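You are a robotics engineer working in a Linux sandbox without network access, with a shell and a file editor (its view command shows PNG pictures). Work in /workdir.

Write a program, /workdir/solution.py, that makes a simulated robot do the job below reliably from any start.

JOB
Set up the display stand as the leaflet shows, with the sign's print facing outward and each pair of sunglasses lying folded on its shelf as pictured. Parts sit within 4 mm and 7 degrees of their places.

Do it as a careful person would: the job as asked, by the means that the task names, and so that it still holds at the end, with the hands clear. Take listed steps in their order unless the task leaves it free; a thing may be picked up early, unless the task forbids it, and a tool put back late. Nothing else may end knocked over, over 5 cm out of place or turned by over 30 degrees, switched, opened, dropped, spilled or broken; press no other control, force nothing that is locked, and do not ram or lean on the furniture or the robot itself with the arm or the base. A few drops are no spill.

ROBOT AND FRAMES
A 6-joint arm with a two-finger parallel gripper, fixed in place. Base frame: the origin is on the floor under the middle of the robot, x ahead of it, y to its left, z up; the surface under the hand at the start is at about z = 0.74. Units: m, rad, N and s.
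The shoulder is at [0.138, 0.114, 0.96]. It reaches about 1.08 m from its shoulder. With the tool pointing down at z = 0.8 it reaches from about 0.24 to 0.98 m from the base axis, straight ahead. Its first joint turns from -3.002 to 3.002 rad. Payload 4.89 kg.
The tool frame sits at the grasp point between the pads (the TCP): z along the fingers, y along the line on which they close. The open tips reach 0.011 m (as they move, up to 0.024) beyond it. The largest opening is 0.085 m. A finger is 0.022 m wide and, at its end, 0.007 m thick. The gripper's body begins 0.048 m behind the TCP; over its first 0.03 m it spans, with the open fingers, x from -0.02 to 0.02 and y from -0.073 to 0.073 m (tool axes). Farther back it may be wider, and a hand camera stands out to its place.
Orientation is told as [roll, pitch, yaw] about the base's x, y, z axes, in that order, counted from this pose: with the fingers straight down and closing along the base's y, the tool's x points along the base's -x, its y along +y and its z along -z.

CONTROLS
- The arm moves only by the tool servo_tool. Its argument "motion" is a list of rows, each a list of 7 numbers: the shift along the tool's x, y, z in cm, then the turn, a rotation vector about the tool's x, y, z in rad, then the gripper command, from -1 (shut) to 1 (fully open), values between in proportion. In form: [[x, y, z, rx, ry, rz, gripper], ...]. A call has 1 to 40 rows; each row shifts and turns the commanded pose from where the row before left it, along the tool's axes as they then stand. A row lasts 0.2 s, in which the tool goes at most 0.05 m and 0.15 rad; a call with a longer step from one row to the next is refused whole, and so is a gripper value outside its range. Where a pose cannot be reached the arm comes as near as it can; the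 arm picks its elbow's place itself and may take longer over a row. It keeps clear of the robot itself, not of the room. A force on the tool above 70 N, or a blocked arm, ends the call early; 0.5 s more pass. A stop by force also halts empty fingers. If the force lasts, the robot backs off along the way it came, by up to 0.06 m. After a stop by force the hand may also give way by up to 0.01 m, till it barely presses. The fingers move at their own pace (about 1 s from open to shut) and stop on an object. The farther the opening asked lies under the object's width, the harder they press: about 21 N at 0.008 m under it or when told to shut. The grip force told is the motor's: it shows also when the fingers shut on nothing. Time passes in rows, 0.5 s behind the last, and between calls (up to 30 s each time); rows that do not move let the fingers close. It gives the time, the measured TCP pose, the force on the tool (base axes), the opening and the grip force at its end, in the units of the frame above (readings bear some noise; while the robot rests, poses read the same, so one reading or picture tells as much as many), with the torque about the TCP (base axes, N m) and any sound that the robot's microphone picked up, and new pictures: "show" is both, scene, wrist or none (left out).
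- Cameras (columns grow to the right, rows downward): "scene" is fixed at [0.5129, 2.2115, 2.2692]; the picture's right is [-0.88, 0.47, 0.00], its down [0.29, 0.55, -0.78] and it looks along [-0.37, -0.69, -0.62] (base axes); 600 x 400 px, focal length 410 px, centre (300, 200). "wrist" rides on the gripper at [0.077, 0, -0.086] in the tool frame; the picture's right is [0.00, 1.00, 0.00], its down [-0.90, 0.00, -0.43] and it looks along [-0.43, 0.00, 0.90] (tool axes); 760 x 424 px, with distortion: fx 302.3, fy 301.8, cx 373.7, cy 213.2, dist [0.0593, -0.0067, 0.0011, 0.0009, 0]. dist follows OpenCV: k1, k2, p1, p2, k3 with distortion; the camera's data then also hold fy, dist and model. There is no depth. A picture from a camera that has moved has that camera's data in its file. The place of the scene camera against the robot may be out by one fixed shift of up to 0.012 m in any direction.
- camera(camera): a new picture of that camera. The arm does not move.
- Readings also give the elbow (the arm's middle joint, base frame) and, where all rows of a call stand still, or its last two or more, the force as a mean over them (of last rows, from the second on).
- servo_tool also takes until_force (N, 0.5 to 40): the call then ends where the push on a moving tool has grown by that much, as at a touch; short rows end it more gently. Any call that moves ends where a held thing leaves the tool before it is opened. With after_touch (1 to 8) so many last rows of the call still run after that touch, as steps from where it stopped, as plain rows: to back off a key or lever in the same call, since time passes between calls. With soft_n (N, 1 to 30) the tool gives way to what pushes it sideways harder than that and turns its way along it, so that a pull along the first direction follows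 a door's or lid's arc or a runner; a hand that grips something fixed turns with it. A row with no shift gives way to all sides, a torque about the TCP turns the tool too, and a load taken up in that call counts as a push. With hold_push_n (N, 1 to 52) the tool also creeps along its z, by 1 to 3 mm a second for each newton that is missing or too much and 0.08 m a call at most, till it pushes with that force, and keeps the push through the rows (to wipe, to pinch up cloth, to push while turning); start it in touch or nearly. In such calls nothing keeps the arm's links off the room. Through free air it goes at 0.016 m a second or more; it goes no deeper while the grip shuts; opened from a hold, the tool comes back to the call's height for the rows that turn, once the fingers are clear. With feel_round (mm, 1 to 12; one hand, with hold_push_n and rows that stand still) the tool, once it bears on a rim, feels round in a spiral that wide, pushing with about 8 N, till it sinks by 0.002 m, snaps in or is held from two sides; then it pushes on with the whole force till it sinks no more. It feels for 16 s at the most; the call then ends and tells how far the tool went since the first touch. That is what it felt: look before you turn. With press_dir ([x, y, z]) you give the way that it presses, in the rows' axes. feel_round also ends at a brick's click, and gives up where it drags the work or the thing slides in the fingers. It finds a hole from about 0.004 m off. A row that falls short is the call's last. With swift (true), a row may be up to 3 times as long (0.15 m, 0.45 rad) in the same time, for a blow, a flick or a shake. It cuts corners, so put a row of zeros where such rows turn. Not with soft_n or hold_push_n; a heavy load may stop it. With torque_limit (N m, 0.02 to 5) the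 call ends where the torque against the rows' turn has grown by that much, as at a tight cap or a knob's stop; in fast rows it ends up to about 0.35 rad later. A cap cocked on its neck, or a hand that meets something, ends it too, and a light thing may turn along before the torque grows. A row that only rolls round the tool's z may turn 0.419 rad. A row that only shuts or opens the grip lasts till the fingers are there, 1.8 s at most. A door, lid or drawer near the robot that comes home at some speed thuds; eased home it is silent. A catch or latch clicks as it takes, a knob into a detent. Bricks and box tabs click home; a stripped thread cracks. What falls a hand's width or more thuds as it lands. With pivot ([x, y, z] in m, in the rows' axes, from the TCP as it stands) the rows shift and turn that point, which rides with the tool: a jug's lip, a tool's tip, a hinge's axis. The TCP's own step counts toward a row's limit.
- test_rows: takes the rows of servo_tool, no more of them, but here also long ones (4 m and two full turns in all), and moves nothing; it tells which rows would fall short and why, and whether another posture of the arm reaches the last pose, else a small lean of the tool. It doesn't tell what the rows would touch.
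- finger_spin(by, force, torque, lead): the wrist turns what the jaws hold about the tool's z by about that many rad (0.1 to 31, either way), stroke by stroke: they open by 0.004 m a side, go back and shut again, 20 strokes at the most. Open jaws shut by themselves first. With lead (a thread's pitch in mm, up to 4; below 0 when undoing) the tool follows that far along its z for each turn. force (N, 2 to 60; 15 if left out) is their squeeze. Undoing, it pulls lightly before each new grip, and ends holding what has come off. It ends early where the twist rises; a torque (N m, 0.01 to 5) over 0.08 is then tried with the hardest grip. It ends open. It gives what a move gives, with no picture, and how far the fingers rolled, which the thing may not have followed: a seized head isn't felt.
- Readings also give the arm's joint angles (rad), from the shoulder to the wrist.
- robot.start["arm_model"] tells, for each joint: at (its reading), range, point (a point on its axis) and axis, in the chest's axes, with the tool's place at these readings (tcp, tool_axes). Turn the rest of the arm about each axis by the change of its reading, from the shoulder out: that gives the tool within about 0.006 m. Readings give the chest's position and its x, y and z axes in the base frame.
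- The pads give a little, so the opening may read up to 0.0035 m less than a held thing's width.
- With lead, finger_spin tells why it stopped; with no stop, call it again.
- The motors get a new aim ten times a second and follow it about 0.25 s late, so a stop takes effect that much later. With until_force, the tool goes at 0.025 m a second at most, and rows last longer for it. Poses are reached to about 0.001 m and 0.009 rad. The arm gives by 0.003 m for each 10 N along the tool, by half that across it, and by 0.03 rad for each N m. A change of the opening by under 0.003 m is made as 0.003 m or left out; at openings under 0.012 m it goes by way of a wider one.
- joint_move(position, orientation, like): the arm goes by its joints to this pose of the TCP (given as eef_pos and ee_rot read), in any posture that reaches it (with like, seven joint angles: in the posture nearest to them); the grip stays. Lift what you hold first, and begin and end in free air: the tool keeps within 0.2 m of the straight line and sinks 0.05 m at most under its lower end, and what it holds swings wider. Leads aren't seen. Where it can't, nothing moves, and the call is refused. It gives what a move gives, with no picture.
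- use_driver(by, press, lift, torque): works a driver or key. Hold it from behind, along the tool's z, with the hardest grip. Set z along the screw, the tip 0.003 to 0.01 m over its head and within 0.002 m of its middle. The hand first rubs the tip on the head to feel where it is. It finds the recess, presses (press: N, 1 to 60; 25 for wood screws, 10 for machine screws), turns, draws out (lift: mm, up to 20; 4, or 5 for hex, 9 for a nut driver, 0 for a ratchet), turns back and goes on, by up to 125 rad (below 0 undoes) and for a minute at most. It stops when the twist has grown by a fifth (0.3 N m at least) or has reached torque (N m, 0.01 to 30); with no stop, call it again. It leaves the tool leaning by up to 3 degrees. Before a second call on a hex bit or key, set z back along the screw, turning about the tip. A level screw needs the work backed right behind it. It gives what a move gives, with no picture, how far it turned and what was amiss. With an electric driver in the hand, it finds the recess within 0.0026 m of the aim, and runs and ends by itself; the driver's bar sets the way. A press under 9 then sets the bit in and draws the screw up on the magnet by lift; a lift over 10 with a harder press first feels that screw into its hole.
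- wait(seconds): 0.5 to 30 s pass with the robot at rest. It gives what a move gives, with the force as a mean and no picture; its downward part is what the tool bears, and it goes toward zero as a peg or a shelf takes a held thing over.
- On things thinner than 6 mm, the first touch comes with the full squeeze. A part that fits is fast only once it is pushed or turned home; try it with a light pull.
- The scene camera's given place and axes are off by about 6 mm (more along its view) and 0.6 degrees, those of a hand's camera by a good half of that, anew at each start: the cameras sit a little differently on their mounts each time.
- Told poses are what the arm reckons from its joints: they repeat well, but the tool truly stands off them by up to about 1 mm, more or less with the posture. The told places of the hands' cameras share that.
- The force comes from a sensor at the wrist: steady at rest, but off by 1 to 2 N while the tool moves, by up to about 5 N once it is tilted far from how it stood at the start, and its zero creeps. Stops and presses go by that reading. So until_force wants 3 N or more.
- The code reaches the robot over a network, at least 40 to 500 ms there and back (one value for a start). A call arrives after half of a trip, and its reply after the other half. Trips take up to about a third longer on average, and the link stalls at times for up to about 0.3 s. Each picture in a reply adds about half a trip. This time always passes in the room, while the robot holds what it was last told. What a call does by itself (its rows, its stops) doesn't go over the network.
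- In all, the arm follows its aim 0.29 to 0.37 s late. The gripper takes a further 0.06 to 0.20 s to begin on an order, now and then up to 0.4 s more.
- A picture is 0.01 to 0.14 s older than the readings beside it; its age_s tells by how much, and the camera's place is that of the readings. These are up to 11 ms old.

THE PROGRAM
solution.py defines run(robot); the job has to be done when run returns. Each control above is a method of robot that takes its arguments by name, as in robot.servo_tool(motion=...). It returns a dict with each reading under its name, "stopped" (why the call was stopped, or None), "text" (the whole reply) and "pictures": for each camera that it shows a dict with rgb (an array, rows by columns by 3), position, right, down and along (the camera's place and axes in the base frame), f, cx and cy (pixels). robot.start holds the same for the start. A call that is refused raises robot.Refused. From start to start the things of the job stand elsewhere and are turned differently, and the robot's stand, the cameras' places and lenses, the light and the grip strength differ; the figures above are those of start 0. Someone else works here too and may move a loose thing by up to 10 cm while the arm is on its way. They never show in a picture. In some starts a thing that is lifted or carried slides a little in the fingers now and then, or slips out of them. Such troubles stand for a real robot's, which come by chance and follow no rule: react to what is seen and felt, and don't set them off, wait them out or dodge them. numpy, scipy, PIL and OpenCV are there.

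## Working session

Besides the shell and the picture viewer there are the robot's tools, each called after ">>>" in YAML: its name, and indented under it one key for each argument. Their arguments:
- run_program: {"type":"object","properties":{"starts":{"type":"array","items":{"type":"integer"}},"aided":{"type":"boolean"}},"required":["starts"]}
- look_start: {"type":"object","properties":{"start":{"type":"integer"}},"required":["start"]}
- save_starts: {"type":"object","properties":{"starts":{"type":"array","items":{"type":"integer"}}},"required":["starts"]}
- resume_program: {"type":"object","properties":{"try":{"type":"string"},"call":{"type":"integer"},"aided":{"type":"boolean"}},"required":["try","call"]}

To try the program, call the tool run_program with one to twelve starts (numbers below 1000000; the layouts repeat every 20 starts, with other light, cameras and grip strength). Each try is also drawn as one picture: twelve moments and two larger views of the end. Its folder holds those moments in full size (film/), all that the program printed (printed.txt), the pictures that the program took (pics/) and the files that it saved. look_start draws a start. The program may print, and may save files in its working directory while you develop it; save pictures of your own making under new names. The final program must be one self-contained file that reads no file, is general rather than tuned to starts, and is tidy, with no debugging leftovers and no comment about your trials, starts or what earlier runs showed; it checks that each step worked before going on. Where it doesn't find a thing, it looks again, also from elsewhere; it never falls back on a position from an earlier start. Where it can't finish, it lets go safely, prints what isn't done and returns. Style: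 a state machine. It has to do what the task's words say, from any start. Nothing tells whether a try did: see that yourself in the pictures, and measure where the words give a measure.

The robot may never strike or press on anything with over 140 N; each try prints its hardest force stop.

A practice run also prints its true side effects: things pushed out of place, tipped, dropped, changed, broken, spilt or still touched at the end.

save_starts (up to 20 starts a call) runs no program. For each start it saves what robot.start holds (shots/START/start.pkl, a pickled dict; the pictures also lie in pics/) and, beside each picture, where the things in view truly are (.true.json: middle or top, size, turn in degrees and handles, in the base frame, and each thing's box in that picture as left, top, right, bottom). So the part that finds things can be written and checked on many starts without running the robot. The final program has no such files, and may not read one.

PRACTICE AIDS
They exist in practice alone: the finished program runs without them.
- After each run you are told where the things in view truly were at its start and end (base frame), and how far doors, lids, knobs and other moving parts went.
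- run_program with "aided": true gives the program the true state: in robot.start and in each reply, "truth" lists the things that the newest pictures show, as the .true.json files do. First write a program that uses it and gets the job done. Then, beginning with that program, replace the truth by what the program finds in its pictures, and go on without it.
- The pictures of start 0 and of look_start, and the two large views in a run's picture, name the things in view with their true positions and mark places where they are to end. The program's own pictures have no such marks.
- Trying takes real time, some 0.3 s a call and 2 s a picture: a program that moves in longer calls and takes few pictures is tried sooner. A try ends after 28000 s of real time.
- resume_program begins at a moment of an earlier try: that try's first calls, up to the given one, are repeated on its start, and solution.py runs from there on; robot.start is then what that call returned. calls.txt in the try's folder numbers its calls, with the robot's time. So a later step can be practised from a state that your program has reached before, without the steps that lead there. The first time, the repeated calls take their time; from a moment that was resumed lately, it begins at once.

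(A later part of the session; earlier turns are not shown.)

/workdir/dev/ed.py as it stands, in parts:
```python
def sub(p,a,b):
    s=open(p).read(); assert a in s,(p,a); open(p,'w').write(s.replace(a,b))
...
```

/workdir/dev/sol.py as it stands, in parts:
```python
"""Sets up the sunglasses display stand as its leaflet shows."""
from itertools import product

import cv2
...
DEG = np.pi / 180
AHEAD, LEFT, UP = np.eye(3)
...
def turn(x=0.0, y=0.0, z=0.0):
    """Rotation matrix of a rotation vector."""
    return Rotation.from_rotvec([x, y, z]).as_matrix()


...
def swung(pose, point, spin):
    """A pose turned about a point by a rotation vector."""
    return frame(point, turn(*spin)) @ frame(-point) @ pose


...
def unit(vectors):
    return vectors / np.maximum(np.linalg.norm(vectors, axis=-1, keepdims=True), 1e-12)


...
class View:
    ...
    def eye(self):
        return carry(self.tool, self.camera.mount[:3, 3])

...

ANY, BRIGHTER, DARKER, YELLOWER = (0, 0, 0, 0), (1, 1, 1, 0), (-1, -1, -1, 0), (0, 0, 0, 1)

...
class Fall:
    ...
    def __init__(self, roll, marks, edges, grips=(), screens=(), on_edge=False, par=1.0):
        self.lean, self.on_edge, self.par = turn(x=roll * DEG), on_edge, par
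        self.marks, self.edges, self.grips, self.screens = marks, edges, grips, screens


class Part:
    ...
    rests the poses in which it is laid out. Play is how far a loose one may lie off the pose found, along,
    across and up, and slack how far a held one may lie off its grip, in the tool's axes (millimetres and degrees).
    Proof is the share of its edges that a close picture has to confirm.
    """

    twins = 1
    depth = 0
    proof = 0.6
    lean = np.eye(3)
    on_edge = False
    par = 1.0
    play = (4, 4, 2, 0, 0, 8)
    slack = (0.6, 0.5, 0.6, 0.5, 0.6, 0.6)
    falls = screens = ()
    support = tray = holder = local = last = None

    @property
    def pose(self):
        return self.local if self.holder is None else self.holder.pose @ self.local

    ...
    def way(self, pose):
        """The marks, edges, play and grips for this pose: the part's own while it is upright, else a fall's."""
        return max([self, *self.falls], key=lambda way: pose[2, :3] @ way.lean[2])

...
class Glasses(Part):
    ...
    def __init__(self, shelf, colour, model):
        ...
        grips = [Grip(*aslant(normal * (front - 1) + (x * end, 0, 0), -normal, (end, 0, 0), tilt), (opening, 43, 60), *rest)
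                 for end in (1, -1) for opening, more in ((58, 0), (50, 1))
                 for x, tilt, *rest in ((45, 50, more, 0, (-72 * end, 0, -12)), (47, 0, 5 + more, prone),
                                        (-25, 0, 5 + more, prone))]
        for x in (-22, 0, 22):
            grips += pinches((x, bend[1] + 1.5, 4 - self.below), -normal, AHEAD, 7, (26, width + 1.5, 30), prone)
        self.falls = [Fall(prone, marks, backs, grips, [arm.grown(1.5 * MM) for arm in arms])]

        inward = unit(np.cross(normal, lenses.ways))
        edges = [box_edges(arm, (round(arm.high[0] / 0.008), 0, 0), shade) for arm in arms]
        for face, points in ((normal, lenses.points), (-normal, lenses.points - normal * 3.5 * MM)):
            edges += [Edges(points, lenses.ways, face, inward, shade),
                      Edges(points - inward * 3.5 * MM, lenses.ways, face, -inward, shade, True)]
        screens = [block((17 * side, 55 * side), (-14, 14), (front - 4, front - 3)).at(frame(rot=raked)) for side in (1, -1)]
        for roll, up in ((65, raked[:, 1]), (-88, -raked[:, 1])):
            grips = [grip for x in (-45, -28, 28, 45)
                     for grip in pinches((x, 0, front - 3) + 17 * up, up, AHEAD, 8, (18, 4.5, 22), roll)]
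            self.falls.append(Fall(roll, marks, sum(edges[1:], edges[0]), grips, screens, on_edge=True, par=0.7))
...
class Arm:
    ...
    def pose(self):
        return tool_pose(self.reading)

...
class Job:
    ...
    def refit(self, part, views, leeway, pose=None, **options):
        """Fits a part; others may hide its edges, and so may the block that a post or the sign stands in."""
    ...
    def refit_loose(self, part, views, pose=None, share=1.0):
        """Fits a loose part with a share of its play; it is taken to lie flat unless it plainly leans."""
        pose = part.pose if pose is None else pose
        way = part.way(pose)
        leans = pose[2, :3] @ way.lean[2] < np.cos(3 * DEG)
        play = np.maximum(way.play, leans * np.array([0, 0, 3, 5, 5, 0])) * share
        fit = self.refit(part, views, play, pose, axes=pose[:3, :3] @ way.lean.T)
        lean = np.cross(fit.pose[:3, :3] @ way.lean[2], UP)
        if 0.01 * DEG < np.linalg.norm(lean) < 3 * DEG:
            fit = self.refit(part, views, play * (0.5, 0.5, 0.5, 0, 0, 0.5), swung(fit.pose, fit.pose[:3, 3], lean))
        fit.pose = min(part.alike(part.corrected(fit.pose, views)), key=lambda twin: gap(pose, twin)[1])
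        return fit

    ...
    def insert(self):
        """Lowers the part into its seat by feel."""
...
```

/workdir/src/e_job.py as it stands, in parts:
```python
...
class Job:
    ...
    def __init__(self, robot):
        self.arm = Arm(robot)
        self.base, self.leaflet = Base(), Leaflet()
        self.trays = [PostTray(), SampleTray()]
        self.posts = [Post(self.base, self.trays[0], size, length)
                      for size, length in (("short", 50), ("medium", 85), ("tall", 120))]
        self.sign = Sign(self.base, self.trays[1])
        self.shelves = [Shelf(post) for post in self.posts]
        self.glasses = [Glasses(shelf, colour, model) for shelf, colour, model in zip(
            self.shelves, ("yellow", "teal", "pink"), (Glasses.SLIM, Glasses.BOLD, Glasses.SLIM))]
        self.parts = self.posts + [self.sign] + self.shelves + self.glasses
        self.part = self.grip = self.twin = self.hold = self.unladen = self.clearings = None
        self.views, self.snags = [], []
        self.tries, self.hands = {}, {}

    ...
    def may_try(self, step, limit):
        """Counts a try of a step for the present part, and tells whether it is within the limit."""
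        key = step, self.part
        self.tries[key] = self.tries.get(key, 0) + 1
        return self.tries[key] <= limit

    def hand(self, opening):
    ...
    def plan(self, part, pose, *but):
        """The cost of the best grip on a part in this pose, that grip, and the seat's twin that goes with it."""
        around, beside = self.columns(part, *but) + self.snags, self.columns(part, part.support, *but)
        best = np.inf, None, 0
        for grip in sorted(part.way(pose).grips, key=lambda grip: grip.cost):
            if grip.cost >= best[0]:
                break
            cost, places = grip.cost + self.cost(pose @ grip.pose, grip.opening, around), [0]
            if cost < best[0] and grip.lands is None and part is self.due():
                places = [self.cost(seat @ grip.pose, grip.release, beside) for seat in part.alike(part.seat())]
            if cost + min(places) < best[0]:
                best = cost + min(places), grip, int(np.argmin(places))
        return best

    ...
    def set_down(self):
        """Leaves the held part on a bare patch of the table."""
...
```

```bash
cd /workdir && sed -n 330,740p src/e_job.py
```

```text
        yield [(way, [rest for lean in leans for floor in floors[:3:2] for rest in
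                      part.lying(floor, 360, 8, lean @ way.lean)], 1.5) for way in ways]

    def locate(self, part, chart):
        """Searches a chart for a loose part, which is likelier near its last place and may lie in any way."""
        alike = [box for other in self.parts if type(other) is type(part) in (Post, Shelf) for box in other.solids()]
        known = self.solids(self.leaflet) + [box.at(self.leaflet.pose) for box in self.leaflet.strips]
        chart.ignore([(box.corners()[:, 2].max(), box) for box in known] + [(2, box.grown(2 * MM)) for box in alike])

        def merit(fit):
            far = 0 if part.last is None else ramp(gap(fit.pose, part.last)[0], 0.12, 0.4)
            within = np.linalg.norm(fit.pose[:2, 3]) < 1.02
            return chart.rate(part.way(fit.pose).marks, fit.pose) * fit.quality * (1 - 0.25 * far) * within

        best, found, expected = 0.45, None, []
        if ("insert", part) in self.tries:
            expected = [(part.seat(), 0.62)]
        elif ("bring", part) not in self.tries and part.tray and part.tray.pose is not None:
            expected = [(part.tray.pose @ part.home, 0.5)]
        for pose, proof in expected:
            fit = self.refit_loose(part, chart.views, pose, 0.6)
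            best, found = (max(fit.quality, 0.62), fit) if fit.quality > proof else (best, None)
        for number, guesses in enumerate(self.guesses(part)):
            if found and number and ("approach", part) not in self.tries or best > 0.68 and number > 1:
                break
            for way, rests, share in guesses:
                for score, pose in chart.search(way.marks, rests, 4):
                    for angle in ((0, 30, 60) if way in self.posts else (0,)) if score > max(best - 0.1, 0.52) else ():
                        fit = self.refit_loose(part, chart.views, pose @ frame(rot=turn(z=angle * DEG)), share)
                        if merit(fit) > best + 0.015 * number:
                            best, found = merit(fit), fit
        if found:
            part.put(found.pose)
            note("found", part, found, extra="merit %.2f slant %.0f" % (best, slant(found.pose) / DEG))

    def take_stock(self, chart):
        """Finds the loose parts that a chart covers or that are missing, and then the trays."""
        loose = [part for part in self.glasses + self.shelves + [self.sign] + self.posts[::-1]
                 if part.holder is None and (part.last is None or chart.covers(part.last))]
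        for part in loose:
            if part.pose is not None:
                fit = self.refit_loose(part, chart.views)
                part.put(fit.pose if fit.quality > 0.65 else part.pose if fit.shown < 0.3 else None)
        for part in loose:
            if part.pose is None:
                self.locate(part, chart)
            if part.tray and part.tray.pose is None:
                self.locate_tray(part.tray, chart.views)
                if part.pose is not None:
                    part.put(part.corrected(part.pose, chart.views))
        for tray in self.trays:
            if tray.pose is not None and chart.covers(tray.pose, 0.1):
                self.locate_tray(tray, chart.views)

    # ------------------------------------------------------------ states: getting to know the table

    def find_base(self):
        """Looks down on the table ahead and to both sides until the base shows."""
        base, ahead, views = self.base, heading(self.arm.pose[:3, 3]), []
        self.arm.rise(max(0.0, 1.1 - self.arm.pose[2, 3]))
        for radius, sides in ((0.57, (0, -40, 40)), (0.72, (0, -40, 40)), (0.57, (70, -70))):
            for side in sides:
                views.append(self.overlook(ahead + side * DEG, radius))
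                self.arm.camera.balance(views)
                chart = Chart(views[-1:], views[-1].eye, 0.55, 4 * MM)
                for _, pose in chart.search(base.marks, base.rests, 4):
                    fit = self.refit(base, chart.views, (10, 10, 6, 0.5, 0.5, 4), pose)
                    note("base?", base, fit, old=pose)
                    if fit.quality > 0.8 and fit.shown > 0.5:
                        base.put(fit.pose)
                        return self.learn_camera
        return self.give_up

    def learn_camera(self):
        """Surveys the table, then learns the camera's seat from views all round the base."""
        if not self.may_try("learn", 3):
            return self.give_up
        camera, base = self.arm.camera, self.base
        camera.mount = CAMERA_MOUNT
        views = self.sweep()
        camera.balance(views)
        chart = Chart(views, base.pose[:3, 3], 0.55, 4 * MM)
        self.leaflet.put(chart.search(self.leaflet.marks, self.leaflet.rests, 1)[0][1])
        base.put(chart.search(base.marks, base.rests, 1)[0][1])
        top = carry(base.pose, UP * base.TOP * MM)
        for yaw, tilt, distance in ((90, 25, 0.27), (0, 30, 0.25), (0, 0, 0.3), (-90, 25, 0.27), (-160, 10, 0.27)):
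            views.append(self.view_from(viewpoint(top, distance, heading(top) + yaw * DEG, tilt * DEG)))
        fits = [self.refit(base, [view], (10, 10, 6, 0.5, 0.5, 4)) for view in views]
        good = [i for i, fit in enumerate(fits) if fit.quality > 0.7 and fit.shown > 0.4]
        if len(views) - 5 not in good[-5:-4]:
            return self.learn_camera
        fit = calibrate(camera, base.edges, [views[i] for i in good], [fits[i].pose for i in good])
        note("calibrated", base, fit)
        if fit.quality < 0.7:
            return self.learn_camera
        base.put(fit.pose)
        fit = self.refit(self.leaflet, views, (8, 8, 0.5, 0, 0, 2))
        note("leaflet", self.leaflet, fit)
        self.leaflet.put(fit.pose if fit.quality > 0.5 else self.leaflet.pose)
        chart = Chart(views, base.pose[:3, 3], 0.55, 4 * MM)
        self.clearings = chart.clearings(TABLE)
        self.take_stock(chart)
        places, room = self.clearings
        middles = [thing.pose[:2, 3] for thing in [base] + self.parts if thing.pose is not None]
        self.arm.keep_within([places[room > 0.012, :2]], middles + [np.zeros(2)], 0.29)
        return self.choose

    def survey(self):
        """Looks over the whole table again."""
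        if not self.may_try("survey", 3):
            return self.give_up
        self.arm.set_opening(MAX_OPENING)
        views = self.sweep()
        self.locate_stand(views)
        self.take_stock(Chart(views, self.base.pose[:3, 3], 0.55, 4 * MM))
        return self.choose

    def seek(self):
        """Looks for the part round the place where it last was."""
        if not self.may_try("seek", 12):
            return self.give_up
        spot = np.array([*self.part.last[:2, 3], BASE_TOP])
        self.snags = []
        self.travel(shifted(self.arm.aim, UP * 0.04))
        self.arm.set_opening(MAX_OPENING)
        views = self.look_round(spot)
        self.part.put(None)
        if gap(frame(spot), self.base.pose)[0] < 0.2:
            self.locate_stand(views)
        self.take_stock(Chart(views, spot, 0.16, 3 * MM))
        return self.choose

    # ------------------------------------------------------------ states: one part after the other

    def choose(self):
        """Takes up the leaflet's next step."""
        for part in self.parts:
            if part.holder is None and self.seated(part, 1 + 0.3 * (self.tries.get(("insert", part), 0) > 2)):
                part.put(part.pose, self.base)
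        part = self.due()
        if part is not self.part:
            self.part, self.snags = part, []
        if part is None:
            return self.inspect
        if part in self.shelves and ("approach", part) not in self.tries:
            self.deal_shelves()
        return self.survey if part.pose is None else self.approach

    def deal_shelves(self):
        """The shelves are all alike: the next one is the one that is easiest to take."""
        waiting = [shelf for shelf in self.shelves if shelf.holder is None]
        found = [shelf.pose for shelf in waiting if shelf.pose is not None]

        def deal(first):
            for shelf, pose in zip(waiting, found[first:] + found[:first] + [None] * len(waiting)):
                shelf.put(pose)
            return self.plan(self.part, self.part.pose)[0]

        if found:
            deal(min(range(len(found)), key=deal))

    def approach(self):
        """Looks at the part from one side of its grip and from just above it."""
        if not self.may_try("approach", 16):
            return self.give_up
        part = self.part
        cost, self.grip, self.twin = self.plan(part, part.pose)
        note("plan", part, extra="%s %.1f" % (self.grip and self.grip.lands, cost))
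        if part.way(part.pose).on_edge and (not self.grip or self.in_the_open(part)):
            return self.nudge
        if cost > 16 and part is self.due() and self.may_try("clear", 3):
            self.part = self.blocker(cost) or part
            if self.part is not part:
                note("blocker", self.part)
                return self.approach
        if cost > 20 + 5 * min(self.tries.get(("hemmed in", part), 0), 3):
            return self.seek if self.may_try("hemmed in", 4) else self.give_up
        self.arm.set_opening(self.grip.opening)
        self.views = []
        for aside, above, share in ((0.06, 0.06, (1, 1, 0.2, 0.2, 0.2, 1)), (0, 0.012, 1)):
            pick = part.pose @ self.grip.pose
            tips = carry(pick, self.hand(self.grip.opening).fingers)[:, 2].min()
            lift, solids, points = part.heights(part.pose)[1] + above - tips, self.solids(), self.bulk()
            poses = [pick @ frame([0, side, -lift]) for side in (aside, -aside)] if aside else [shifted(pick, UP * lift)]
            pose = max(poses, key=lambda pose: clearance(carry(pose, points), solids))
            self.views.append(self.view_from(pose))
            fit = self.refit_loose(part, self.views, share=share)
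            note("near", part, fit)
            if fit.latest < part.proof:
                return self.seek
            turned = gap(part.pose, fit.pose)[1]
            part.put(fit.pose)
            if turned > 25 * DEG:
                return self.choose
        return self.grasp

    def grasp(self):
        """Comes down round the part, shuts the fingers and lifts it out."""
        arm, part, grip = self.arm, self.part, self.grip
        pick, unladen = part.pose @ grip.pose, arm.weight
        above = shifted(pick, UP * (arm.aim[2, 3] - pick[2, 3]))
        if not arm.move(above, pick, speed=0.025, until_force=5) and gap(arm.pose, pick)[0] > 2.5 * MM:
            note("bumped", part, extra=arm.reading["text"])
            return self.back_off
        fit = self.refit_loose(part, self.views + [self.look()], share=0.4)
        self.unladen = max(unladen, arm.weight)
        note("between", part, fit)
        if fit.latest < part.proof:
            return self.back_off
        part.put(fit.pose)
        distance, angle = gap(pick, part.pose @ grip.pose)
        if distance > 0.7 * MM or angle > DEG:
            arm.move(part.pose @ grip.pose, speed=0.02, until_force=5)
        arm.set_opening(0)
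        note("gripped", part, extra=(arm.opening, arm.reading["finger_force"], arm.reading["ft_force"]))
        if not self.holding():
            arm.set_opening(grip.opening)
            return self.back_off
        self.hold = grip.squared(inverse(arm.pose) @ part.pose)
        return self.lift

    def lift(self):
        """Lifts the part out, unless it pulls on something."""
        arm, part, start = self.arm, self.part, self.arm.aim
        part.put(arm.pose @ self.hold, arm)
        for height, speed in ((6 * MM, 0.02), (0.028, 0.04)):
            arm.rise(height, speed=speed)
            if not self.holding():
                return self.lost
            if arm.weight - self.unladen > 3.2:
                note("STUCK", part, extra=arm.weight - self.unladen)
                arm.move(shifted(arm.aim, UP * (start[2, 3] - arm.aim[2, 3])), speed=0.02, until_force=12)
                part.put(part.pose)
                arm.set_opening(self.grip.opening)
                return self.seek
            aside = self.way_out()
            if aside.any():
                note("way out", part, extra=aside)
                arm.move(shifted(arm.aim, aside), speed=0.02, until_force=6)
        if self.grip.lands is not None or part is not self.due():
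            return self.put_aside
        return self.bring if self.refit_held(self.look()) or not self.may_try("doubt", 1) else self.put_aside

    def back_off(self):
        """Leaves a grip that did not work, and keeps the fingertips away from that place."""
        arm = self.arm
        self.snags += [Box(tip.low + UP * 0.035, tip.high, arm.pose).column()
                       for tip in finger_boxes(arm.opening)[::4]]
        arm.rise(0.05, speed=0.05)
        return self.approach

    def bring(self):
        """Carries the part to just beside its seat and looks at both."""
        if not self.may_try("bring", 14):
            return self.give_up
        part = self.part
        stand, goal = self.base.pose, self.goal()
        aside = unit((goal @ inverse(part.local))[:3, 0] * [1, 1, 0]) * -0.016
        arrived = self.travel(shifted(goal, UP * (part.depth + 0.025) + aside) @ inverse(part.local), speed=0.15)
        if not self.holding():
            return self.lost
        if not arrived:
            self.arm.rise(0.04)
            return self.find_stand
        view = self.look()
        if not self.refit_held(view) and self.may_try("doubt", 2):
            return self.put_aside
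        view.load = [box.at(view.tool).grown(2 * MM) for box in self.load()]
        if not self.refit_stand([view]) and self.may_try("find stand", 2):
            return self.find_stand
        if gap(stand, self.base.pose)[0] > 4 * MM:
            return self.bring
        return self.touch_down if part.support is self.base else self.insert

    def find_stand(self):
        """Looks for the stand from farther away, with the part still in the hand."""
        views = self.look_round(self.base.pose[:3, 3], 0.42)
        if not self.holding():
            return self.lost
        return self.bring if self.locate_stand(views) else self.put_aside

    def touch_down(self):
        """Stands a post or the sign on the base: the touch tells how far it sticks out, the picture how it leans."""
        arm, part = self.arm, self.part
        top = self.base.heights(self.base.pose)[1]
        arm.rise(top - part.heights(part.pose)[0] - 0.015, speed=0.012, until_force=4)
        if not self.holding():
            return self.lost
        view = self.look()
        touching = shifted(part.pose, UP * (top - part.heights(part.pose)[0]))
        fit = self.refit(part, [view], (0.5, 0.5, 0.3, 0.5, 1.5, 1), touching,
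                         axes=view.tool[:3, :3], about=carry(view.tool, UP * 5 * MM))
        note("touch", part, fit, view.tool)
        part.put(fit.pose if fit.quality > 0.6 else touching, arm)
        self.hold = part.local
        self.refit_stand([view])
        arm.rise(4 * MM, speed=0.02)
        return self.insert

    def insert(self):
        """Lowers the part into its seat by feel."""
        arm, part = self.arm, self.part
        if not self.may_try("insert", 8):
            return self.give_up
        home = self.goal() @ inverse(part.local)
        over = shifted(home, UP * (part.depth + 4 * MM))
        arm.move(shifted(over, UP * max(0.0, arm.aim[2, 3] - over[2, 3])), over, speed=0.025, until_force=6)
        short, felt = np.inf, not part.depth
        for _ in range(6):
            before = short
            beyond, force = (6 * MM, 9) if part.depth else (0.5 * MM, 4)
            arm.move(shifted(home, -UP * beyond), speed=0.008, until_force=force)
            if not self.holding():
                return self.lost
            short = arm.pose[2, 3] - home[2, 3]
            note("down", part, extra=(np.float64(round(short / MM, 1)), arm.reading["ft_force"], bool(arm.reading["stopped"])))
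            if short < 2.5 * MM or before - short < MM and (felt or short < part.depth / 2):
                break
            if before - short < MM:
                felt = True
                arm.send([np.zeros(6)] * 4, hold_push_n=10, feel_round=3, press_dir=(-arm.aim[2, :3]).tolist())
                note("felt", part, extra=(arm.reading.get("the tool went since the first touch"), bool(arm.reading["stopped"])))
                home[:2, 3] = arm.pose[:2, 3]
        missed = short < -4.5 * MM and not arm.reading["stopped"]
        if short < max(part.depth / 2, 6 * MM) and not missed:
            return self.release
        arm.rise(0.025, speed=0.04)
        return self.bring if self.tries["insert", part] % 2 else self.put_aside

    def release(self):
        """Lets go, draws back and looks at how the part sits."""
        arm, part = self.arm, self.part
        part.put(part.pose)
        arm.set_opening(self.grip.release)
        arm.rise(0.085)
        view = self.look()
        self.refit_stand([view])
        goal = self.goal()
        if isinstance(part, Post):
            foot = carry(goal, UP * (10 - part.top) * MM)
            fit = self.refit(part, [view], (0.3, 0.3, 1, 1.5, 1.5, 2), goal, about=foot)
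        else:
            fit = self.refit(part, [view], (2, 2, 1, 1.5, 1.5, 2), goal)
        note("placed", part, fit, goal, old=goal)
        part.put(fit.pose)
        return self.choose if fit.quality > 0.65 and self.seated(part) else self.seek

    # ------------------------------------------------------------ states: mishaps and the end

    def lost(self):
        """The part has left the fingers."""
        note("LOST", self.part, extra=self.arm.reading["text"])
        self.part.put(frame([*self.part.pose[:2, 3], TABLE], self.part.pose[:3, :3]))
        return self.seek

    def put_aside(self):
        """Sets the held part down to take it afresh; a fallen one is turned towards upright on the way."""
        self.set_down()
        return self.seek

    def nudge(self):
        """Tips a part that stands on its edge: pushes it just under its top, towards its underside."""
        arm, part, opening = self.arm, self.part, 0.06
        corners = np.concatenate([box.corners() for box in part.solids()])
        way = -unit(part.pose[:3, 2] * [1, 1, 0])
        along = (corners - part.pose[:3, 3]) @ way
        middle = part.pose[:3, 3] * [1, 1, 0] + UP * (corners[:, 2].max() - 8 * MM + tip_reach(opening))
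        rot = min((turn(z=heading(side * way)) @ FINGERS_DOWN for side in (1, -1)),
                  key=lambda rot: abs(posture(frame(middle, rot))[1]))
        start, end = (frame(middle + way * share, rot) for share in (along.min() - 0.018, along.max() + 0.012))
        self.travel(shifted(start, UP * 0.04))
        arm.set_opening(opening)
        arm.move(start, end, speed=0.02, until_force=6)
        note("nudged", part, extra=arm.reading["text"])
        return self.seek

    def inspect(self):
        """Looks the finished stand over; whatever is not in its place is taken up again."""
        self.arm.set_opening(MAX_OPENING)
        views = self.look_round(self.base.pose[:3, 3] + UP * 0.07)
        self.locate_stand(views)
        for part in self.shelves + self.glasses:
            fit = self.refit(part, views, (2, 2, 0.1, 0.1, 0.1, 2))
            note("final", part, fit, part.seat(), old=min(part.alike(part.seat()), key=lambda s: gap(s, fit.pose)[1]))
            part.put(fit.pose, self.base)
            if fit.quality < 0.5 or not self.seated(part, 1.3):
                self.part = part
                part.put(part.pose)
                return self.seek
        return self.park

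    def give_up(self):
        if self.held():
            self.set_down()
        print("Not done:", ", ".join(part.name for part in self.parts if part.holder is not self.base))
        return self.park

    def park(self):
        """Lifts the hand clear of everything."""
        self.arm.rise(max(0.0, 1.05 - self.arm.aim[2, 3]))


def run(robot):
    Job(robot).run()
```

```bash
cd /workdir && cat dev/harness.py dev/ed.py dev/rs.sh dev/resume.py dev/drop.py dev/cfg.py dev/build.sh dev/loc.py; ls runs | tail -30
```

```text
import pickle
LOG = []
REC = []
def note(tag, part, fit=None, ref=None, extra='', old=None):
    line = '%3d %-10s %-8s' % (len(REC), tag, part.name.replace('shelf for the ', 'sh-')[:9])
    if fit is not None:
        line += ' q%.2f s%.2f' % (fit.quality, fit.shown)
        old = part.pose if old is None else old
        if tag in ('found', 'calibrated') or old is None:
            line += ' at %s yaw %.1f' % (np.round(fit.pose[:3, 3], 4), heading(fit.pose[:, 0]) / DEG)
        else:
            R = np.eye(3) if ref is None else ref[:3, :3]
            line += ' d%s r%s' % (np.round(R.T @ (fit.pose - old)[:3, 3] / MM, 1), np.round(R.T @ rotvec(fit.pose[:3, :3] @ old[:3, :3].T) / DEG, 1))
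        line += truth_error(part, fit.pose)
    if isinstance(extra, str) and '\n' in extra:
        extra = ' | '.join(l for l in extra.split('\n') if l.split(':')[0] not in REC[-1][2] and 'joints allow' not in l)
    LOG.append(line + ' ' + str(extra))

def things():
    t = REC[-1][2].get('truth') if REC else None
    if isinstance(t, dict):
        t = t.get('things', t)
        if isinstance(t, dict):
            t = [x for v in t.values() for x in (v.get('things', []) if isinstance(v, dict) else v)]
    return t or []

def truth_error(part, pose):
    key = 'shelf' if 'shelf' in part.name else part.name.split()[0]
    c = [t for t in things() if key in t['name'] and 'yaw' in t and ('tray' in t['name']) == ('tray' in part.name)]
    if not c:
        return ''
    t = min(c, key=lambda t: np.linalg.norm(np.array(t['centre']) - pose[:3, 3]))
    per = 360 / part.twins
    return ' E%s %.0f t%s' % (np.round(pose[:3, :3].T @ (pose[:3, 3] - t['centre']) / MM, 1),
                              (heading(pose[:, 0]) / DEG - t['yaw'] + per / 2) % per - per / 2, t['tilt'])

class Tap:
    def __init__(self, robot):
        self.robot, self.start, self.Refused = robot, robot.start, robot.Refused
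    def __getattr__(self, name):
        def call(**kw):
            r = getattr(self.robot, name)(**kw)
            REC.append((name, kw, r))
            if r.get('stopped') and 'until_force' not in kw or 'out of reach' in r['text']:
                LOG.append('%3d !! %s %s' % (len(REC), r.get('stopped'), 'REACH' if 'out of reach' in r['text'] else ''))
            return r
        return call

_run = run
def run(robot):
    np.set_printoptions(suppress=True)
    try:
        _run(Tap(robot))
    finally:
        open('log.txt', 'w').write('\n'.join(LOG) + '\n')
        pickle.dump((robot.start, REC), open('rec.pkl', 'wb'))
def sub(p,a,b):
    s=open(p).read(); assert a in s,(p,a); open(p,'w').write(s.replace(a,b))
def cut(p,a,b,new):
    s=open(p).read(); i=s.index(a); j=s.index(b,i) if b else len(s); open(p,'w').write(s[:i]+new+s[j:])
G,V,M,A,J=['/workdir/src/'+n for n in('a_geometry.py','b_vision.py','c_models.py','d_arm.py','e_job.py')]
#!/bin/sh
# usage: rs.sh STATE - builds the resume variant
cd /workdir; echo "STATE = '/workdir/dev/states/$1.pkl'" > dev/cfg_state.py; dev/build.sh dev/harness.py dev/cfg_state.py dev/resume.py
# dev only: takes up the job from a saved state and ends when that part is placed
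def restore(job, st):
    job.arm.camera.mount, job.arm.camera.cast, job.clearings = st['mount'], st['cast'], st['clearings']
    for t in [job.base, job.leaflet] + job.trays + job.parts:
        pose, mounted = st['things'][t.name]
        t.last = frame([9, 9, 9]) if t in job.parts else None
        t.put(pose, job.base if mounted else None)
    places, room = job.clearings
    middles = [t.pose[:2, 3] for t in [job.base] + job.parts if t.pose is not None and t.name != st['part']]
    job.arm.keep_within([places[room > 0.012, :2]], middles + [np.zeros(2)], 0.29)
    job.part = next(p for p in job.parts if p.name == st['part'])
    job.arm.command = st['command']
    job.tries['approach', job.part] = 1

class Job(Job):
    def run(self):
        restore(self, pickle.load(open(STATE, 'rb')))
        target, state = self.part, self.seek
        self.parts.remove(target); self.parts.insert(0, target)
        LOG.append('  0 calibrated')
        while state and target.holder is not self.base:
            if state == self.give_up:
                LOG.append('%3d GAVE UP' % len(REC))
                break
            state = state()
# dev only: lets parts fall on the way to the stand, to practise the recovery
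_Job, _call = Job, Tap.__getattr__
ARMED = []
def _getattr(self, name):
    call = _call(self, name)
    def dropping(**kw):
        if ARMED and name == 'servo_tool' and len(kw['motion']) > 5:
            share, width = ARMED.pop()
            k = max(1, int(share * (len(kw['motion']) - 2)))
            g = min(1.0, 2 * (width + 0.012) / MAX_OPENING - 1)
            rows = kw['motion'][:k] + [r[:6] + [g] for r in kw['motion'][k:k + 2]]
            call(motion=rows)
            call(motion=[[0] * 6 + [g]] * 2)
            r = dict(call(motion=[[0] * 6 + [-1]]))
            LOG.append('%3d DROP       at row %d of %d %s' % (len(REC), k, len(kw['motion']), r['eef_pos']))
            r['stopped'] = 'dropped'
            return r
        return call(**kw)
    return dropping
Tap.__getattr__ = _getattr

class Job(_Job):
    def __init__(self, robot):
        super().__init__(robot)
        self.rng = np.random.default_rng(SEED + int(abs(robot.start['eef_pos'][0]) * 1e4))
        self.skipped = []
    def solids(self, *but):
        return super().solids(*but) + [b for p in self.skipped if p not in but for b in p.solids()]
    def bring(self):
        kind = type(self.part).__name__
        if self.may_try('drop', 1) and self.rng.random() < CHANCE.get(kind, 0):
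            ARMED.append((self.rng.uniform(*SHARE), self.grip.width))
        return super().bring()
    def give_up(self):
        LOG.append('%3d GAVE UP    %s %s' % (len(REC), self.part and self.part.name, {k[0]: v for k, v in self.tries.items() if k[1] is self.part}))
        if self.held():
            self.set_down()
        if self.part is None:
            return None
        out = [p for p in self.parts if self.part in (p, p.support, p.support and p.support.support)]
        self.skipped += out
        for name in ('parts', 'posts', 'shelves', 'glasses'):
            setattr(self, name, [p for p in getattr(self, name) if p not in out])
        return self.choose
    def may_try(self, step, limit):
        return super().may_try(step, min(limit, CAP.get(step, 99)))
SEED = 1
CHANCE = dict(Post=0, Sign=0, Shelf=0.5, Glasses=1)
SHARE = (0.1, 0.9)
CAP = dict(seek=6, approach=8, survey=1)
#!/bin/sh
# usage: build.sh [extra dev file]
cd /workdir
python3 - "$@" <<'P'
import glob,sys
txt='\n\n'.join(open(f).read().rstrip('\n')+'\n' for f in sorted(glob.glob('src/*.py')))
open('dev/sol.py','w').write(txt)
open('solution.py','w').write(txt+''.join('\n\n'+open(f).read() for f in sys.argv[1:]))
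P
"""loc.py STATE.. - runs the current search and plan on a saved seek; draws the fit"""
import sys,os,pickle,time,numpy as np,cv2
from replay import overlay
from mont import mont
import types
S=types.ModuleType('S')
exec(open('/workdir/dev/sol.py').read()+open('/workdir/dev/harness.py').read()+open('/workdir/dev/resume.py').read(),S.__dict__)
np.set_printoptions(suppress=True,precision=3)
class R: pass
def load(name):
    st=pickle.load(open(f'/workdir/dev/states/{name}.pkl','rb'))
    r=R();r.start=st['pics'][-1];job=S.Job(r);S.restore(job,st)
    views=[S.View(job.arm.camera,p) for p in st['pics']]
    T={}
    for p in st['pics']:
        for t in p.get('truth') or []: T[t['name'],tuple(np.round(t['centre'],2))]=t
    S.REC[:]=[('',{},{'truth':list(T.values())})]
    return job,views,st
if __name__=='__main__':
    ims=[]
    for name in sys.argv[1:]:
        job,views,st=load(name);part=job.part;S.LOG.clear()
        spot=np.array([*part.pose[:2,3],S.BASE_TOP]);part.put(None);t=time.time()
        if os.environ.get('V'):
            rl=job.refit_loose
            def show(p,v,pose=None,share=1):
                f=rl(p,v,pose,share)
                if pose is not None: print('   fit',f.pose[:3,3],'up',f.pose[2,:3],'q%.2f s%.2f'%(f.quality,f.shown),S.truth_error(p,f.pose))
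                return f
            job.refit_loose=show
            se=S.Chart.search
            def search(c,*a):
                r=se(c,*a);print('  search',[(round(s,2),p[:3,3].round(3).tolist()) for s,p in r]);return r
            S.Chart.search=search
        job.take_stock(S.Chart(views,spot,0.16,3*S.MM))
        print(name,part.name,'%.0fs'%(time.time()-t),' | '.join(l[14:] for l in S.LOG if 'found' in l) or 'NOT FOUND')
        if part.pose is not None:
            t=time.time();c,g,_=job.plan(part,part.pose);print('    plan %.1f'%c,g and (g.lands,g.opening,'tilt %.0f'%(180-S.slant(part.pose@g.pose)/S.DEG)),'%.1fs'%(time.time()-t))
            for v in views[1::2]:
                u=v.project(part.pose[:3,3]);sc=1.8
                im=overlay(S,part.way(part.pose).edges,part.pose,v,[],sc);im=cv2.copyMakeBorder(im,200,200,200,200,0);x,y=np.clip((u*sc).astype(int),0,[int(760*sc),int(424*sc)])
                ims.append(im[y+40:y+360,x+40:x+360].copy())
    if ims: mont(ims[:18],6,'/workdir/dev/a.png')
018_start1
019_start1
020_start1
021_start1
022_start1
023_start12
023_start15
023_start4
024_start20
024_start21
024_start22
024_start23
024_start24
024_start25
024_start26
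024_start27
024_start28
024_start29
025_start27
026_start31
026_start32
026_start33
026_start34
026_start35
026_start36
026_start37
026_start38
027_start15
028_start15
029_start12
```

```bash
cd /workdir && cp -r src src_v029 && python3 - <<'P'
import sys; sys.path.insert(0,'dev')
from ed import *
sub(V,"ANY, BRIGHTER, DARKER, YELLOWER = (0, 0, 0, 0), (1, 1, 1, 0), (-1, -1, -1, 0), (0, 0, 0, 1)",
 "ANY, BRIGHTER, DARKER = (0, 0, 0, 0), (1, 1, 1, 0), (-1, -1, -1, 0)\nYELLOWER, BLUER = (0, 0, 0, 1), (0, 0, 0, -1)")
sub(M,"""        inward = unit(np.cross(normal, lenses.ways))
""","""        inward, shade = unit(np.cross(normal, lenses.ways)), BLUER if colour == "teal" else shade
""")
sub(J,"""        lean = np.cross(fit.pose[:3, :3] @ way.lean[2], UP)
        if 0.01 * DEG < np.linalg.norm(lean) < 3 * DEG:
            fit = self.refit(part, views, play * (0.5, 0.5, 0.5, 0, 0, 0.5), swung(fit.pose, fit.pose[:3, 3], lean))
""","""        lean = np.cross(fit.pose[:3, :3] @ way.lean[2], UP)
        if 0.01 * DEG < np.linalg.norm(lean) < 10 * DEG:
            flat = self.refit(part, views, play * (0.5, 0.5, 0.5, 0, 0, 0.5), swung(fit.pose, fit.pose[:3, 3], lean))
            fit = flat if np.linalg.norm(lean) < 3 * DEG or flat.quality > fit.quality - 0.08 else fit
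""")
P
dev/build.sh dev/harness.py; V=1 python3 dev/loc.py 023_start12_348 | tail -30; cat dev/state.py; cat runs/028_start15/log.txt | head -60
```

```text
   fit [ 0.55  -0.387  0.777] up [0.033 0.985 0.169] q0.49 s0.97  E[-0.9 11.4 20.4] -0 t92
   fit [ 0.571 -0.394  0.765] up [-0.049  0.778  0.627] q0.56 s0.98  E[15.1  3.2  1.6] -179 t92
   fit [ 0.558 -0.404  0.761] up [0.016 0.826 0.563] q0.77 s0.97  E[-1.2 -0.7 -0.6] -180 t92
  search [(0.67, [0.558, -0.4, 0.764]), (0.59, [0.576, -0.388, 0.764]), (0.56, [0.531, -0.418, 0.764]), (0.52, [0.594, -0.376, 0.764])]
   fit [ 0.561 -0.402  0.762] up [ 0.    -0.999  0.035] q0.83 s0.94  E[-1.7  0.2  0.4] -0 t92
   fit [ 0.562 -0.401  0.763] up [-0.    -0.999  0.035] q0.80 s0.94  E[-3.1 -0.6  0. ] 0 t92
   fit [ 0.54  -0.414  0.766] up [-0.    -0.999  0.035] q0.60 s0.94  E[21.5 -4.  -1.4] 0 t92
   fit [ 0.594 -0.378  0.764] up [-0.    -0.999  0.035] q0.43 s0.95  E[-43.4  -1.4   1.8] 4 t92
  search [(0.61, [0.552, -0.397, 0.77]), (0.58, [0.534, -0.379, 0.805]), (0.57, [0.558, -0.334, 0.767]), (0.56, [0.552, -0.358, 0.805])]
   fit [ 0.55  -0.391  0.779] up [0.23  0.287 0.93 ] q0.29 s0.95  E[ 5.9 18.7 10.9] -169 t92
   fit [ 0.533 -0.382  0.811] up [0.545 0.359 0.758] q0.25 s1.00  E[34.6 44.1 18.6] -147 t92
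   fit [ 0.556 -0.331  0.767] up [-0.221  0.016  0.975] q0.20 s0.72  E[ 61.6 -32.8  19.9] -94 t92
   fit [ 0.543 -0.354  0.81 ] up [-0.513  0.053  0.857] q0.23 s1.00  E[-54.8  39.   21.3] 121 t92
  search [(0.55, [0.552, -0.397, 0.764]), (0.54, [0.567, -0.418, 0.758]), (0.54, [0.57, -0.391, 0.754]), (0.53, [0.567, -0.439, 0.754])]
   fit [ 0.561 -0.407  0.766] up [ 0.196 -0.057 -0.979] q0.25 s0.78  E[ 0.2  4.1 -4.5] -180 t92
   fit [ 0.574 -0.411  0.754] up [-0.014  0.691 -0.723] q0.20 s0.80  E[-12.1 -14.7  -2.8] -17 t92
   fit [ 0.572 -0.402  0.758] up [ 0.029  0.046 -0.999] q0.25 s0.64  E[11.5  6.6  4.7] 180 t92
   fit [ 0.571 -0.432  0.747] up [ 0.266  0.251 -0.93 ] q0.14 s0.66  E[-16.8 -29.7   2.8] -38 t92
  search [(0.68, [0.546, -0.394, 0.765]), (0.58, [0.564, -0.394, 0.771]), (0.53, [0.543, -0.412, 0.771]), (0.53, [0.567, -0.376, 0.764])]
   fit [ 0.548 -0.391  0.769] up [-0.079  0.989  0.126] q0.52 s1.00  E[ 1.4  5.3 17.2] 1 t92
   fit [ 0.564 -0.399  0.764] up [-0.008  0.778  0.628] q0.71 s0.99  E[6.5 2.  1.1] -179 t92
   fit [ 0.548 -0.409  0.765] up [0.102 0.758 0.644] q0.54 s0.98  E[-12.1   4.    1.3] -177 t92
   fit [ 0.576 -0.376  0.765] up [ 0.035  0.999 -0.036] q0.41 s0.99  E[-29.3   4.2  13.2] -0 t92
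  search [(0.63, [0.555, -0.388, 0.765]), (0.59, [0.549, -0.409, 0.767]), (0.55, [0.531, -0.403, 0.765]), (0.55, [0.576, -0.388, 0.767])]
   fit [ 0.555 -0.39   0.757] up [-0.133 -0.807 -0.576] q0.61 s0.99  E[ 4.4 -3.6 13.3] 178 t92
   fit [ 0.56  -0.403  0.762] up [ 0.    -0.999  0.035] q0.79 s0.94  E[-1.  -0.2  0.2] -0 t92
   fit [ 0.535 -0.403  0.758] up [-0.089 -0.768 -0.634] q0.50 s0.99  E[-20.2  -3.9  13.1] 178 t92
   fit [ 0.564 -0.399  0.763] up [-0.    -0.999  0.035] q0.71 s0.94  E[-6.1 -1.2 -0.1] 1 t92
023_start12_348 teal sunglasses 4s  teal sung q0.83 s0.94 at [ 0.561 -0.402  0.762] yaw -146.0 E[-1.7  0.2  0.4] -0 t92 merit 0.62 slant 88
    plan 6.3 (-88, np.float64(0.018000000000000002), 'tilt 21') 0.0s
"""state.py RUN - saves the job's state at each LOST of a run to dev/states/RUN_call.pkl (with the views of the seek that follows)"""
import sys,os,pickle,importlib.util,numpy as np
from replay import Fake
def dump(run,only):
    sp=importlib.util.spec_from_file_location('S',f'/workdir/runs/{run}/solution.py');S=importlib.util.module_from_spec(sp);sp.loader.exec_module(S)
    start,REC=pickle.load(open(f'/workdir/runs/{run}/rec.pkl','rb'))[:2]
    job=S.Job(S.Tap(Fake(start,REC)));lost=S.Job.seek
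    def hook(self):
        n=len(S.REC)
        if only and n not in only: return lost(self)
        things=[self.base,self.leaflet]+self.trays+self.parts+getattr(self,'skipped',[])
        pics=[r for _,k,r in REC[n:n+14] if 'show' in k][:4]
        st=dict(mount=self.arm.camera.mount,cast=self.arm.camera.cast,clearings=self.clearings,part=self.part.name,
            things={t.name:(t.last if t is self.part else t.pose,t.holder is self.base) for t in things},skipped=[p.name for p in getattr(self,'skipped',[])],pics=pics,command=self.arm.command)
        pickle.dump(st,open(f'/workdir/dev/states/{run}_{n}.pkl','wb'));print(run,n,self.part.name)
        return lost(self)
    S.Job.seek=hook
    try: job.run()
    except StopIteration: pass
os.makedirs('/workdir/dev/states',exist_ok=True)
for r in sys.argv[1:]: dump(r.split(':')[0],[int(x) for x in r.split(':')[1].split(',')] if ':' in r else None)
  0 calibrated
 10 stand      base     q0.81 s0.52 d[ 0.   0.4 -0.1] r[0.  0.  0.1] E[-0.2  0.   0. ] 0 t0 
 10 found      yellow su q1.00 s0.99 at [ 0.2923 -0.4379  0.7601] yaw -45.3 E[ 0.1 -0.1  0.3] 1 t83 merit 0.74 slant 84
 10 plan       yellow su -88 6.2
 13 near       yellow su q0.89 s1.00 d[-0.   0.2 -0. ] r[ 0.4 -0.1 -0.1] E[-0.  -0.1  0.4] 1 t83 
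 15 near       yellow su q0.83 s1.00 d[-0.3  0.1  1.6] r[-0.  -0.3  0. ] E[-0.2 -1.7  0.4] 1 t83 
 17 between    yellow su q0.79 s1.00 d[-0. -0.  0.] r[-0.1 -0.2  0. ] E[-0.2 -1.7  0.4] 1 t83 
 18 gripped    yellow su (0.0043, 30.6, [-0.5, -0.1, 1.0])
 20 landing    yellow su (array([0.739, 0.072, 0.761]), -88, 1)
 21 !! stopped in row 40: the held thing left the tool; the commanded pose is now the measured one 
 33 found      yellow su q0.99 s0.77 at [0.7259 0.14   0.7435] yaw -21.7 E[0.2 0.7 0.8] 0 t161 merit 0.74 slant 157
 33 plan       yellow su 161 9.0
 36 near       yellow su q1.00 s0.55 d[ 0.1 -0.2  0. ] r[ 0.2 -0.4 -0.2] E[0.4 0.8 0.8] 0 t161 
 38 near       yellow su q1.00 s0.55 d[-0.1  0.1  0.4] r[-0.  -0.4 -0.1] E[0.3 1.  0.5] 0 t161 
 40 between    yellow su q1.00 s0.55 d[ 0.1  0.1 -0.3] r[ 0.2 -0.1 -0.1] E[0.3 0.8 0.7] -0 t161 
 41 gripped    yellow su (0.0064, 32.9, [-0.5, 0.2, 2.3])
 43 landing    yellow su (array([0.739, 0.072, 0.745]), 161, 1)
 45 landed     yellow su (np.float64(-0.3), [-1.1, -0.5, 1.9])
 57 found      yellow su q0.95 s0.75 at [0.7422 0.078  0.7439] yaw -30.3 E[-0.2  1.2  0.6] 1 t161 merit 0.70 slant 156
 57 plan       yellow su 161 6.1
 60 near       yellow su q0.97 s0.58 d[ 0.3  0.2 -0.3] r[ 0.9 -1.4  0.1] E[-0.1  0.7  0.7] 1 t161 
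 62 near       yellow su q0.96 s0.59 d[-0.1 -0.  -0.4] r[ 2.8 -1.3 -0.1] E[-0.2  0.7  1. ] 1 t161 
 64 between    yellow su q0.95 s0.59 d[ 0.1 -0.  -0.2] r[-0.   0.  -0.1] E[-0.1  0.7  1.2] 1 t161 
 65 gripped    yellow su (0.0064, 32.6, [-0.1, 0.4, 1.4])
 67 landing    yellow su (array([0.739, 0.072, 0.745]), 161, 1)
 69 landed     yellow su (np.float64(-1.6), [-0.3, 0.3, 0.6])
 81 found      yellow su q0.96 s0.75 at [0.7394 0.0751 0.7436] yaw -34.3 E[-0.   0.8  0.8] -0 t161 merit 0.70 slant 157
 81 plan       yellow su 161 6.1
 84 near       yellow su q0.95 s0.67 d[ 0.3  0.  -0.1] r[ 0.5 -1.6  0.1] E[0.2 0.7 0.8] -0 t161 
 86 near       yellow su q0.97 s0.67 d[-0.3  0.2  0.1] r[ 3.1 -1.2 -0. ] E[-0.1  0.7  0.7] -0 t161 
 88 between    yellow su q0.97 s0.67 d[ 0.1  0.  -0.1] r[-0.  0. -0.] E[-0.1  0.6  0.7] -0 t161 
 89 gripped    yellow su (0.0064, 33.2, [-0.2, 0.4, 1.0])
 91 landing    yellow su (array([0.739, 0.072, 0.745]), 161, 1)
 93 landed     yellow su (np.float64(-1.2), [-0.7, 0.4, 1.0])
105 found      yellow su q0.97 s0.75 at [0.7403 0.073  0.7429] yaw -41.6 E[0.2 0.7 1.4] 0 t161 merit 0.74 slant 157
105 plan       yellow su 161 6.1
108 near       yellow su q0.95 s0.69 d[-0.2  0.3  0.3] r[ 0.5 -1.4  0.1] E[-0.1  0.7  1.2] 0 t161 
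110 near       yellow su q0.98 s0.69 d[0.1 0.  0.4] r[ 2.8 -1.6  0. ] E[-0.1  0.9  0.7] 0 t161 
112 between    yellow su q0.96 s0.69 d[ 0.  -0.  -0.2] r[-0.  0. -0.] E[-0.   0.8  0.9] 0 t161 
113 gripped    yellow su (0.0064, 32.1, [-0.1, 0.4, 0.3])
115 landing    yellow su (array([0.739, 0.072, 0.745]), 161, 1)
117 landed     yellow su (np.float64(-1.0), [-0.4, 0.0, 1.1])
129 found      yellow su q0.97 s0.75 at [0.7399 0.073  0.7436] yaw -41.7 E[0.6 0.6 0.7] 0 t161 merit 0.70 slant 156
129 plan       yellow su 161 6.1
132 near       yellow su q0.95 s0.69 d[ 0.2  0.3 -0. ] r[ 0.3 -1.4 -0.1] E[0.5 0.3 0.6] 0 t161 
134 near       yellow su q0.99 s0.69 d[-0.  -0.1 -0.2] r[ 2.9 -1.9  0. ] E[0.5 0.3 0.8] 0 t161 
136 between    yellow su q0.97 s0.69 d[-0.  -0.1 -0.1] r[-0.  0.  0.] E[0.6 0.3 0.9] 0 t161 
137 gripped    yellow su (0.0064, 32.9, [-0.6, 0.3, 0.9])
139 landing    yellow su (array([0.739, 0.072, 0.745]), 161, 1)
141 landed     yellow su (np.float64(-1.3), [-0.1, 0.5, 1.0])
153 found      yellow su q0.97 s0.75 at [0.7404 0.0735 0.7432] yaw -41.2 E[-0.1  0.3  1.1] -0 t161 merit 0.73 slant 156
153 plan       yellow su 161 6.1
156 near       yellow su q0.98 s0.69 d[0.1 0.1 0.3] r[ 0.3 -1.4 -0. ] E[-0.   0.4  0.8] -0 t161 
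158 near       yellow su q1.00 s0.69 d[-0.  0.  0.] r[ 3.  -1.8  0. ] E[-0.1  0.4  0.7] -0 t161 
160 between    yellow su q0.97 s0.69 d[-0.   0.  -0.1] r[-0.  0.  0.] E[-0.1  0.4  0.8] -0 t161 
161 gripped    yellow su (0.0064, 31.9, [-0.2, 0.6, 0.7])
163 landing    yellow su (array([0.739, 0.072, 0.745]), 161, 1)
165 landed     yellow su (np.float64(-1.2), [-0.4, 0.6, 1.2])
177 found      yellow su q0.97 s0.75 at [0.7408 0.0728 0.7435] yaw -42.2 E[-0.1  0.1  0.5] -0 t161 merit 0.72 slant 156
177 plan       yellow su 161 6.1
```

```bash
cd /workdir && python3 - <<'P'
import sys; sys.path.insert(0,'dev')
from ed import *
sub(G,"from itertools import product\n","from collections import Counter\nfrom itertools import product\n")
sub(M,"self.lean, self.on_edge, self.par = turn(x=roll * DEG), on_edge, par","self.roll, self.lean, self.on_edge, self.par = roll, turn(x=roll * DEG), on_edge, par")
sub(M,"""    lean = np.eye(3)
    on_edge = False
""","""    roll = 0
    lean = np.eye(3)
    on_edge = False
""")
sub(J,"self.tries, self.hands = {}, {}","self.tries, self.hands = Counter(), {}")
sub(J,"""        key = step, self.part
        self.tries[key] = self.tries.get(key, 0) + 1
        return self.tries[key] <= limit
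""","""        self.tries[step, self.part] += 1
        return self.tries[step, self.part] <= limit
""")
sub(J,"""        best = np.inf, None, 0
        for grip in sorted(part.way(pose).grips, key=lambda grip: grip.cost):
            if grip.cost >= best[0]:
                break
            cost, places = grip.cost + self.cost(pose @ grip.pose, grip.opening, around), [0]
""","""        way, best = part.way(pose), (np.inf, None, 0)
        for grip in sorted(way.grips, key=lambda grip: grip.cost):
            if grip.cost >= best[0]:
                break
            no_headway = 4 * min(self.tries["put aside", part], 2) * (grip.lands == way.roll)
            cost, places = grip.cost + no_headway + self.cost(pose @ grip.pose, grip.opening, around), [0]
""")
sub(J,"""        self.set_down()
        return self.seek

    def nudge""","""        self.tries["put aside", self.part] += 1
        self.set_down()
        return self.seek

    def nudge""")
sub(J,'if ("insert", part) in self.tries:','if self.tries["insert", part]:')
sub(J,'elif ("bring", part) not in self.tries and','elif not self.tries["bring", part] and')
sub(J,'if found and number and ("approach", part) not in self.tries or','if found and number and not self.tries["approach", part] or')
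sub(J,'(self.tries.get(("insert", part), 0) > 2)','(self.tries["insert", part] > 2)')
sub(J,'if part in self.shelves and ("approach", part) not in self.tries:','if part in self.shelves and not self.tries["approach", part]:')
sub(J,'min(self.tries.get(("hemmed in", part), 0), 3)','min(self.tries["hemmed in", part], 3)')
P
grep -n "tries" src/e_job.py; dev/rs.sh 023_start15_180
```

```text
33:        self.tries, self.hands = Counter(), {}
47:        self.tries[step, self.part] += 1
48:        return self.tries[step, self.part] <= limit
134:            no_headway = 4 * min(self.tries["put aside", part], 2) * (grip.lands == way.roll)
346:        if self.tries["insert", part]:
348:        elif not self.tries["bring", part] and part.tray and part.tray.pose is not None:
354:            if found and number and not self.tries["approach", part] or best > 0.68 and number > 1:
468:            if part.holder is None and self.seated(part, 1 + 0.3 * (self.tries["insert", part] > 2)):
475:        if part in self.shelves and not self.tries["approach", part]:
506:        if cost > 20 + 5 * min(self.tries["hemmed in", part], 3):
658:        return self.bring if self.tries["insert", part] % 2 else self.put_aside
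688:        self.tries["put aside", self.part] += 1
```

>>> resume_program:
  try: "023_start15"
  call: 180
  aided: true

```text
start 15: the program ran to its end; ended at 582 s after 66 calls; force stops 0; side effects: none; picture: runs/030_start15/film.png
truly, at the start (base frame, m): walnut display base middle [0.383, -0.364, 0.754], turned -47.0 degrees; short brass post middle [0.615, -0.05, 0.77], turned -133.0 degrees; white display shelf middle [0.53, -0.142, 0.756], turned -133.0 degrees; yellow sunglasses middle [0.283, -0.611, 0.763], turned -133.0 degrees; medium brass post middle [0.676, -0.106, 0.787], turned -133.0 degrees; white display shelf middle [0.591, -0.198, 0.756], turned -133.0 degrees; teal sunglasses middle [0.224, -0.554, 0.765], turned -134.0 degrees; tall brass post middle [0.737, -0.163, 0.805], turned -133.0 degrees; white display shelf middle [0.652, -0.254, 0.756], turned -133.0 degrees; post tray middle [0.612, -0.176, 0.751], turned -133.0 degrees
truly, at the end (base frame, m): walnut display base middle [0.384, -0.364, 0.754], turned -47.0 degrees; white display shelf middle [0.309, -0.358, 0.794], turned 135.0 degrees; yellow sunglasses middle [0.305, -0.363, 0.82], turned -47.0 degrees; white display shelf middle [0.425, -0.403, 0.829], turned 133.0 degrees; teal sunglasses middle [0.224, -0.554, 0.765], turned -134.0 degrees; tall brass post middle [0.387, -0.284, 0.808], turned -137.0 degrees; white display shelf middle [0.388, -0.283, 0.864], turned 133.0 degrees; pink sunglasses middle [0.163, -0.497, 0.763], turned -133.0 degrees; black name sign middle [0.383, -0.455, 0.779], turned -47.0 degrees; yellow sunglasses inner arm middle [0.31, -0.353, 0.809], turned to -0.0 degrees (shut 0.0, open 86.0); yellow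 sunglasses outer arm middle [0.314, -0.358, 0.805], turned to 0.7 degrees (shut 0.0, open 86.0); pink sunglasses outer arm middle [0.168, -0.506, 0.748], turned to 0.7 degrees (shut 0.0, open 86.0); teal sunglasses inner arm middle [0.236, -0.556, 0.752], turned to -0.0 degrees (shut 0.0, open 86.0); teal sunglasses outer arm middle [0.225, -0.567, 0.748], turned to -0.0 degrees (shut 0.0, open 86.0); sample tray middle [0.203, -0.576, 0.749], turned -134.0 degrees; post tray middle [0.612, -0.176, 0.751], turned -133.0 degrees
truly, parts that move: yellow sunglasses inner arm turns from 0 (shut) to 86 (open) degrees: 0 at the start, 0 to 0.1 on the way, -0 at the end; yellow sunglasses outer arm turns from 0 (shut) to 86 (open) degrees: 0.8 at the start, 0.7 to 1.4 on the way, 0.7 at the end; pink sunglasses outer arm turns from 0 (shut) to 86 (open) degrees: 0.7 at the start, 0.7 to 0.7 on the way, 0.7 at the end; teal sunglasses inner arm turns from 0 (shut) to 86 (open) degrees: -0 at the start, -0 to -0 on the way, -0 at the end; teal sunglasses outer arm turns from 0 (shut) to 86 (open) degrees: -0 at the start, -0 to -0 on the way, -0 at the end; pink sunglasses inner arm turns from 0 (shut) to 86 (open) degrees: -0 at the start, -0 to -0 on the way, -0 at the end; brown sample box right front ear turns from 90 (shut) to 0 (open) degrees: -0 at the start, -0 to -0 on the way, -0 at the end; brown sample box right side turns from 90 (shut) to 0 (open) degrees: 0 at the start, 0 to 0 on the way, 0 at the end
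```

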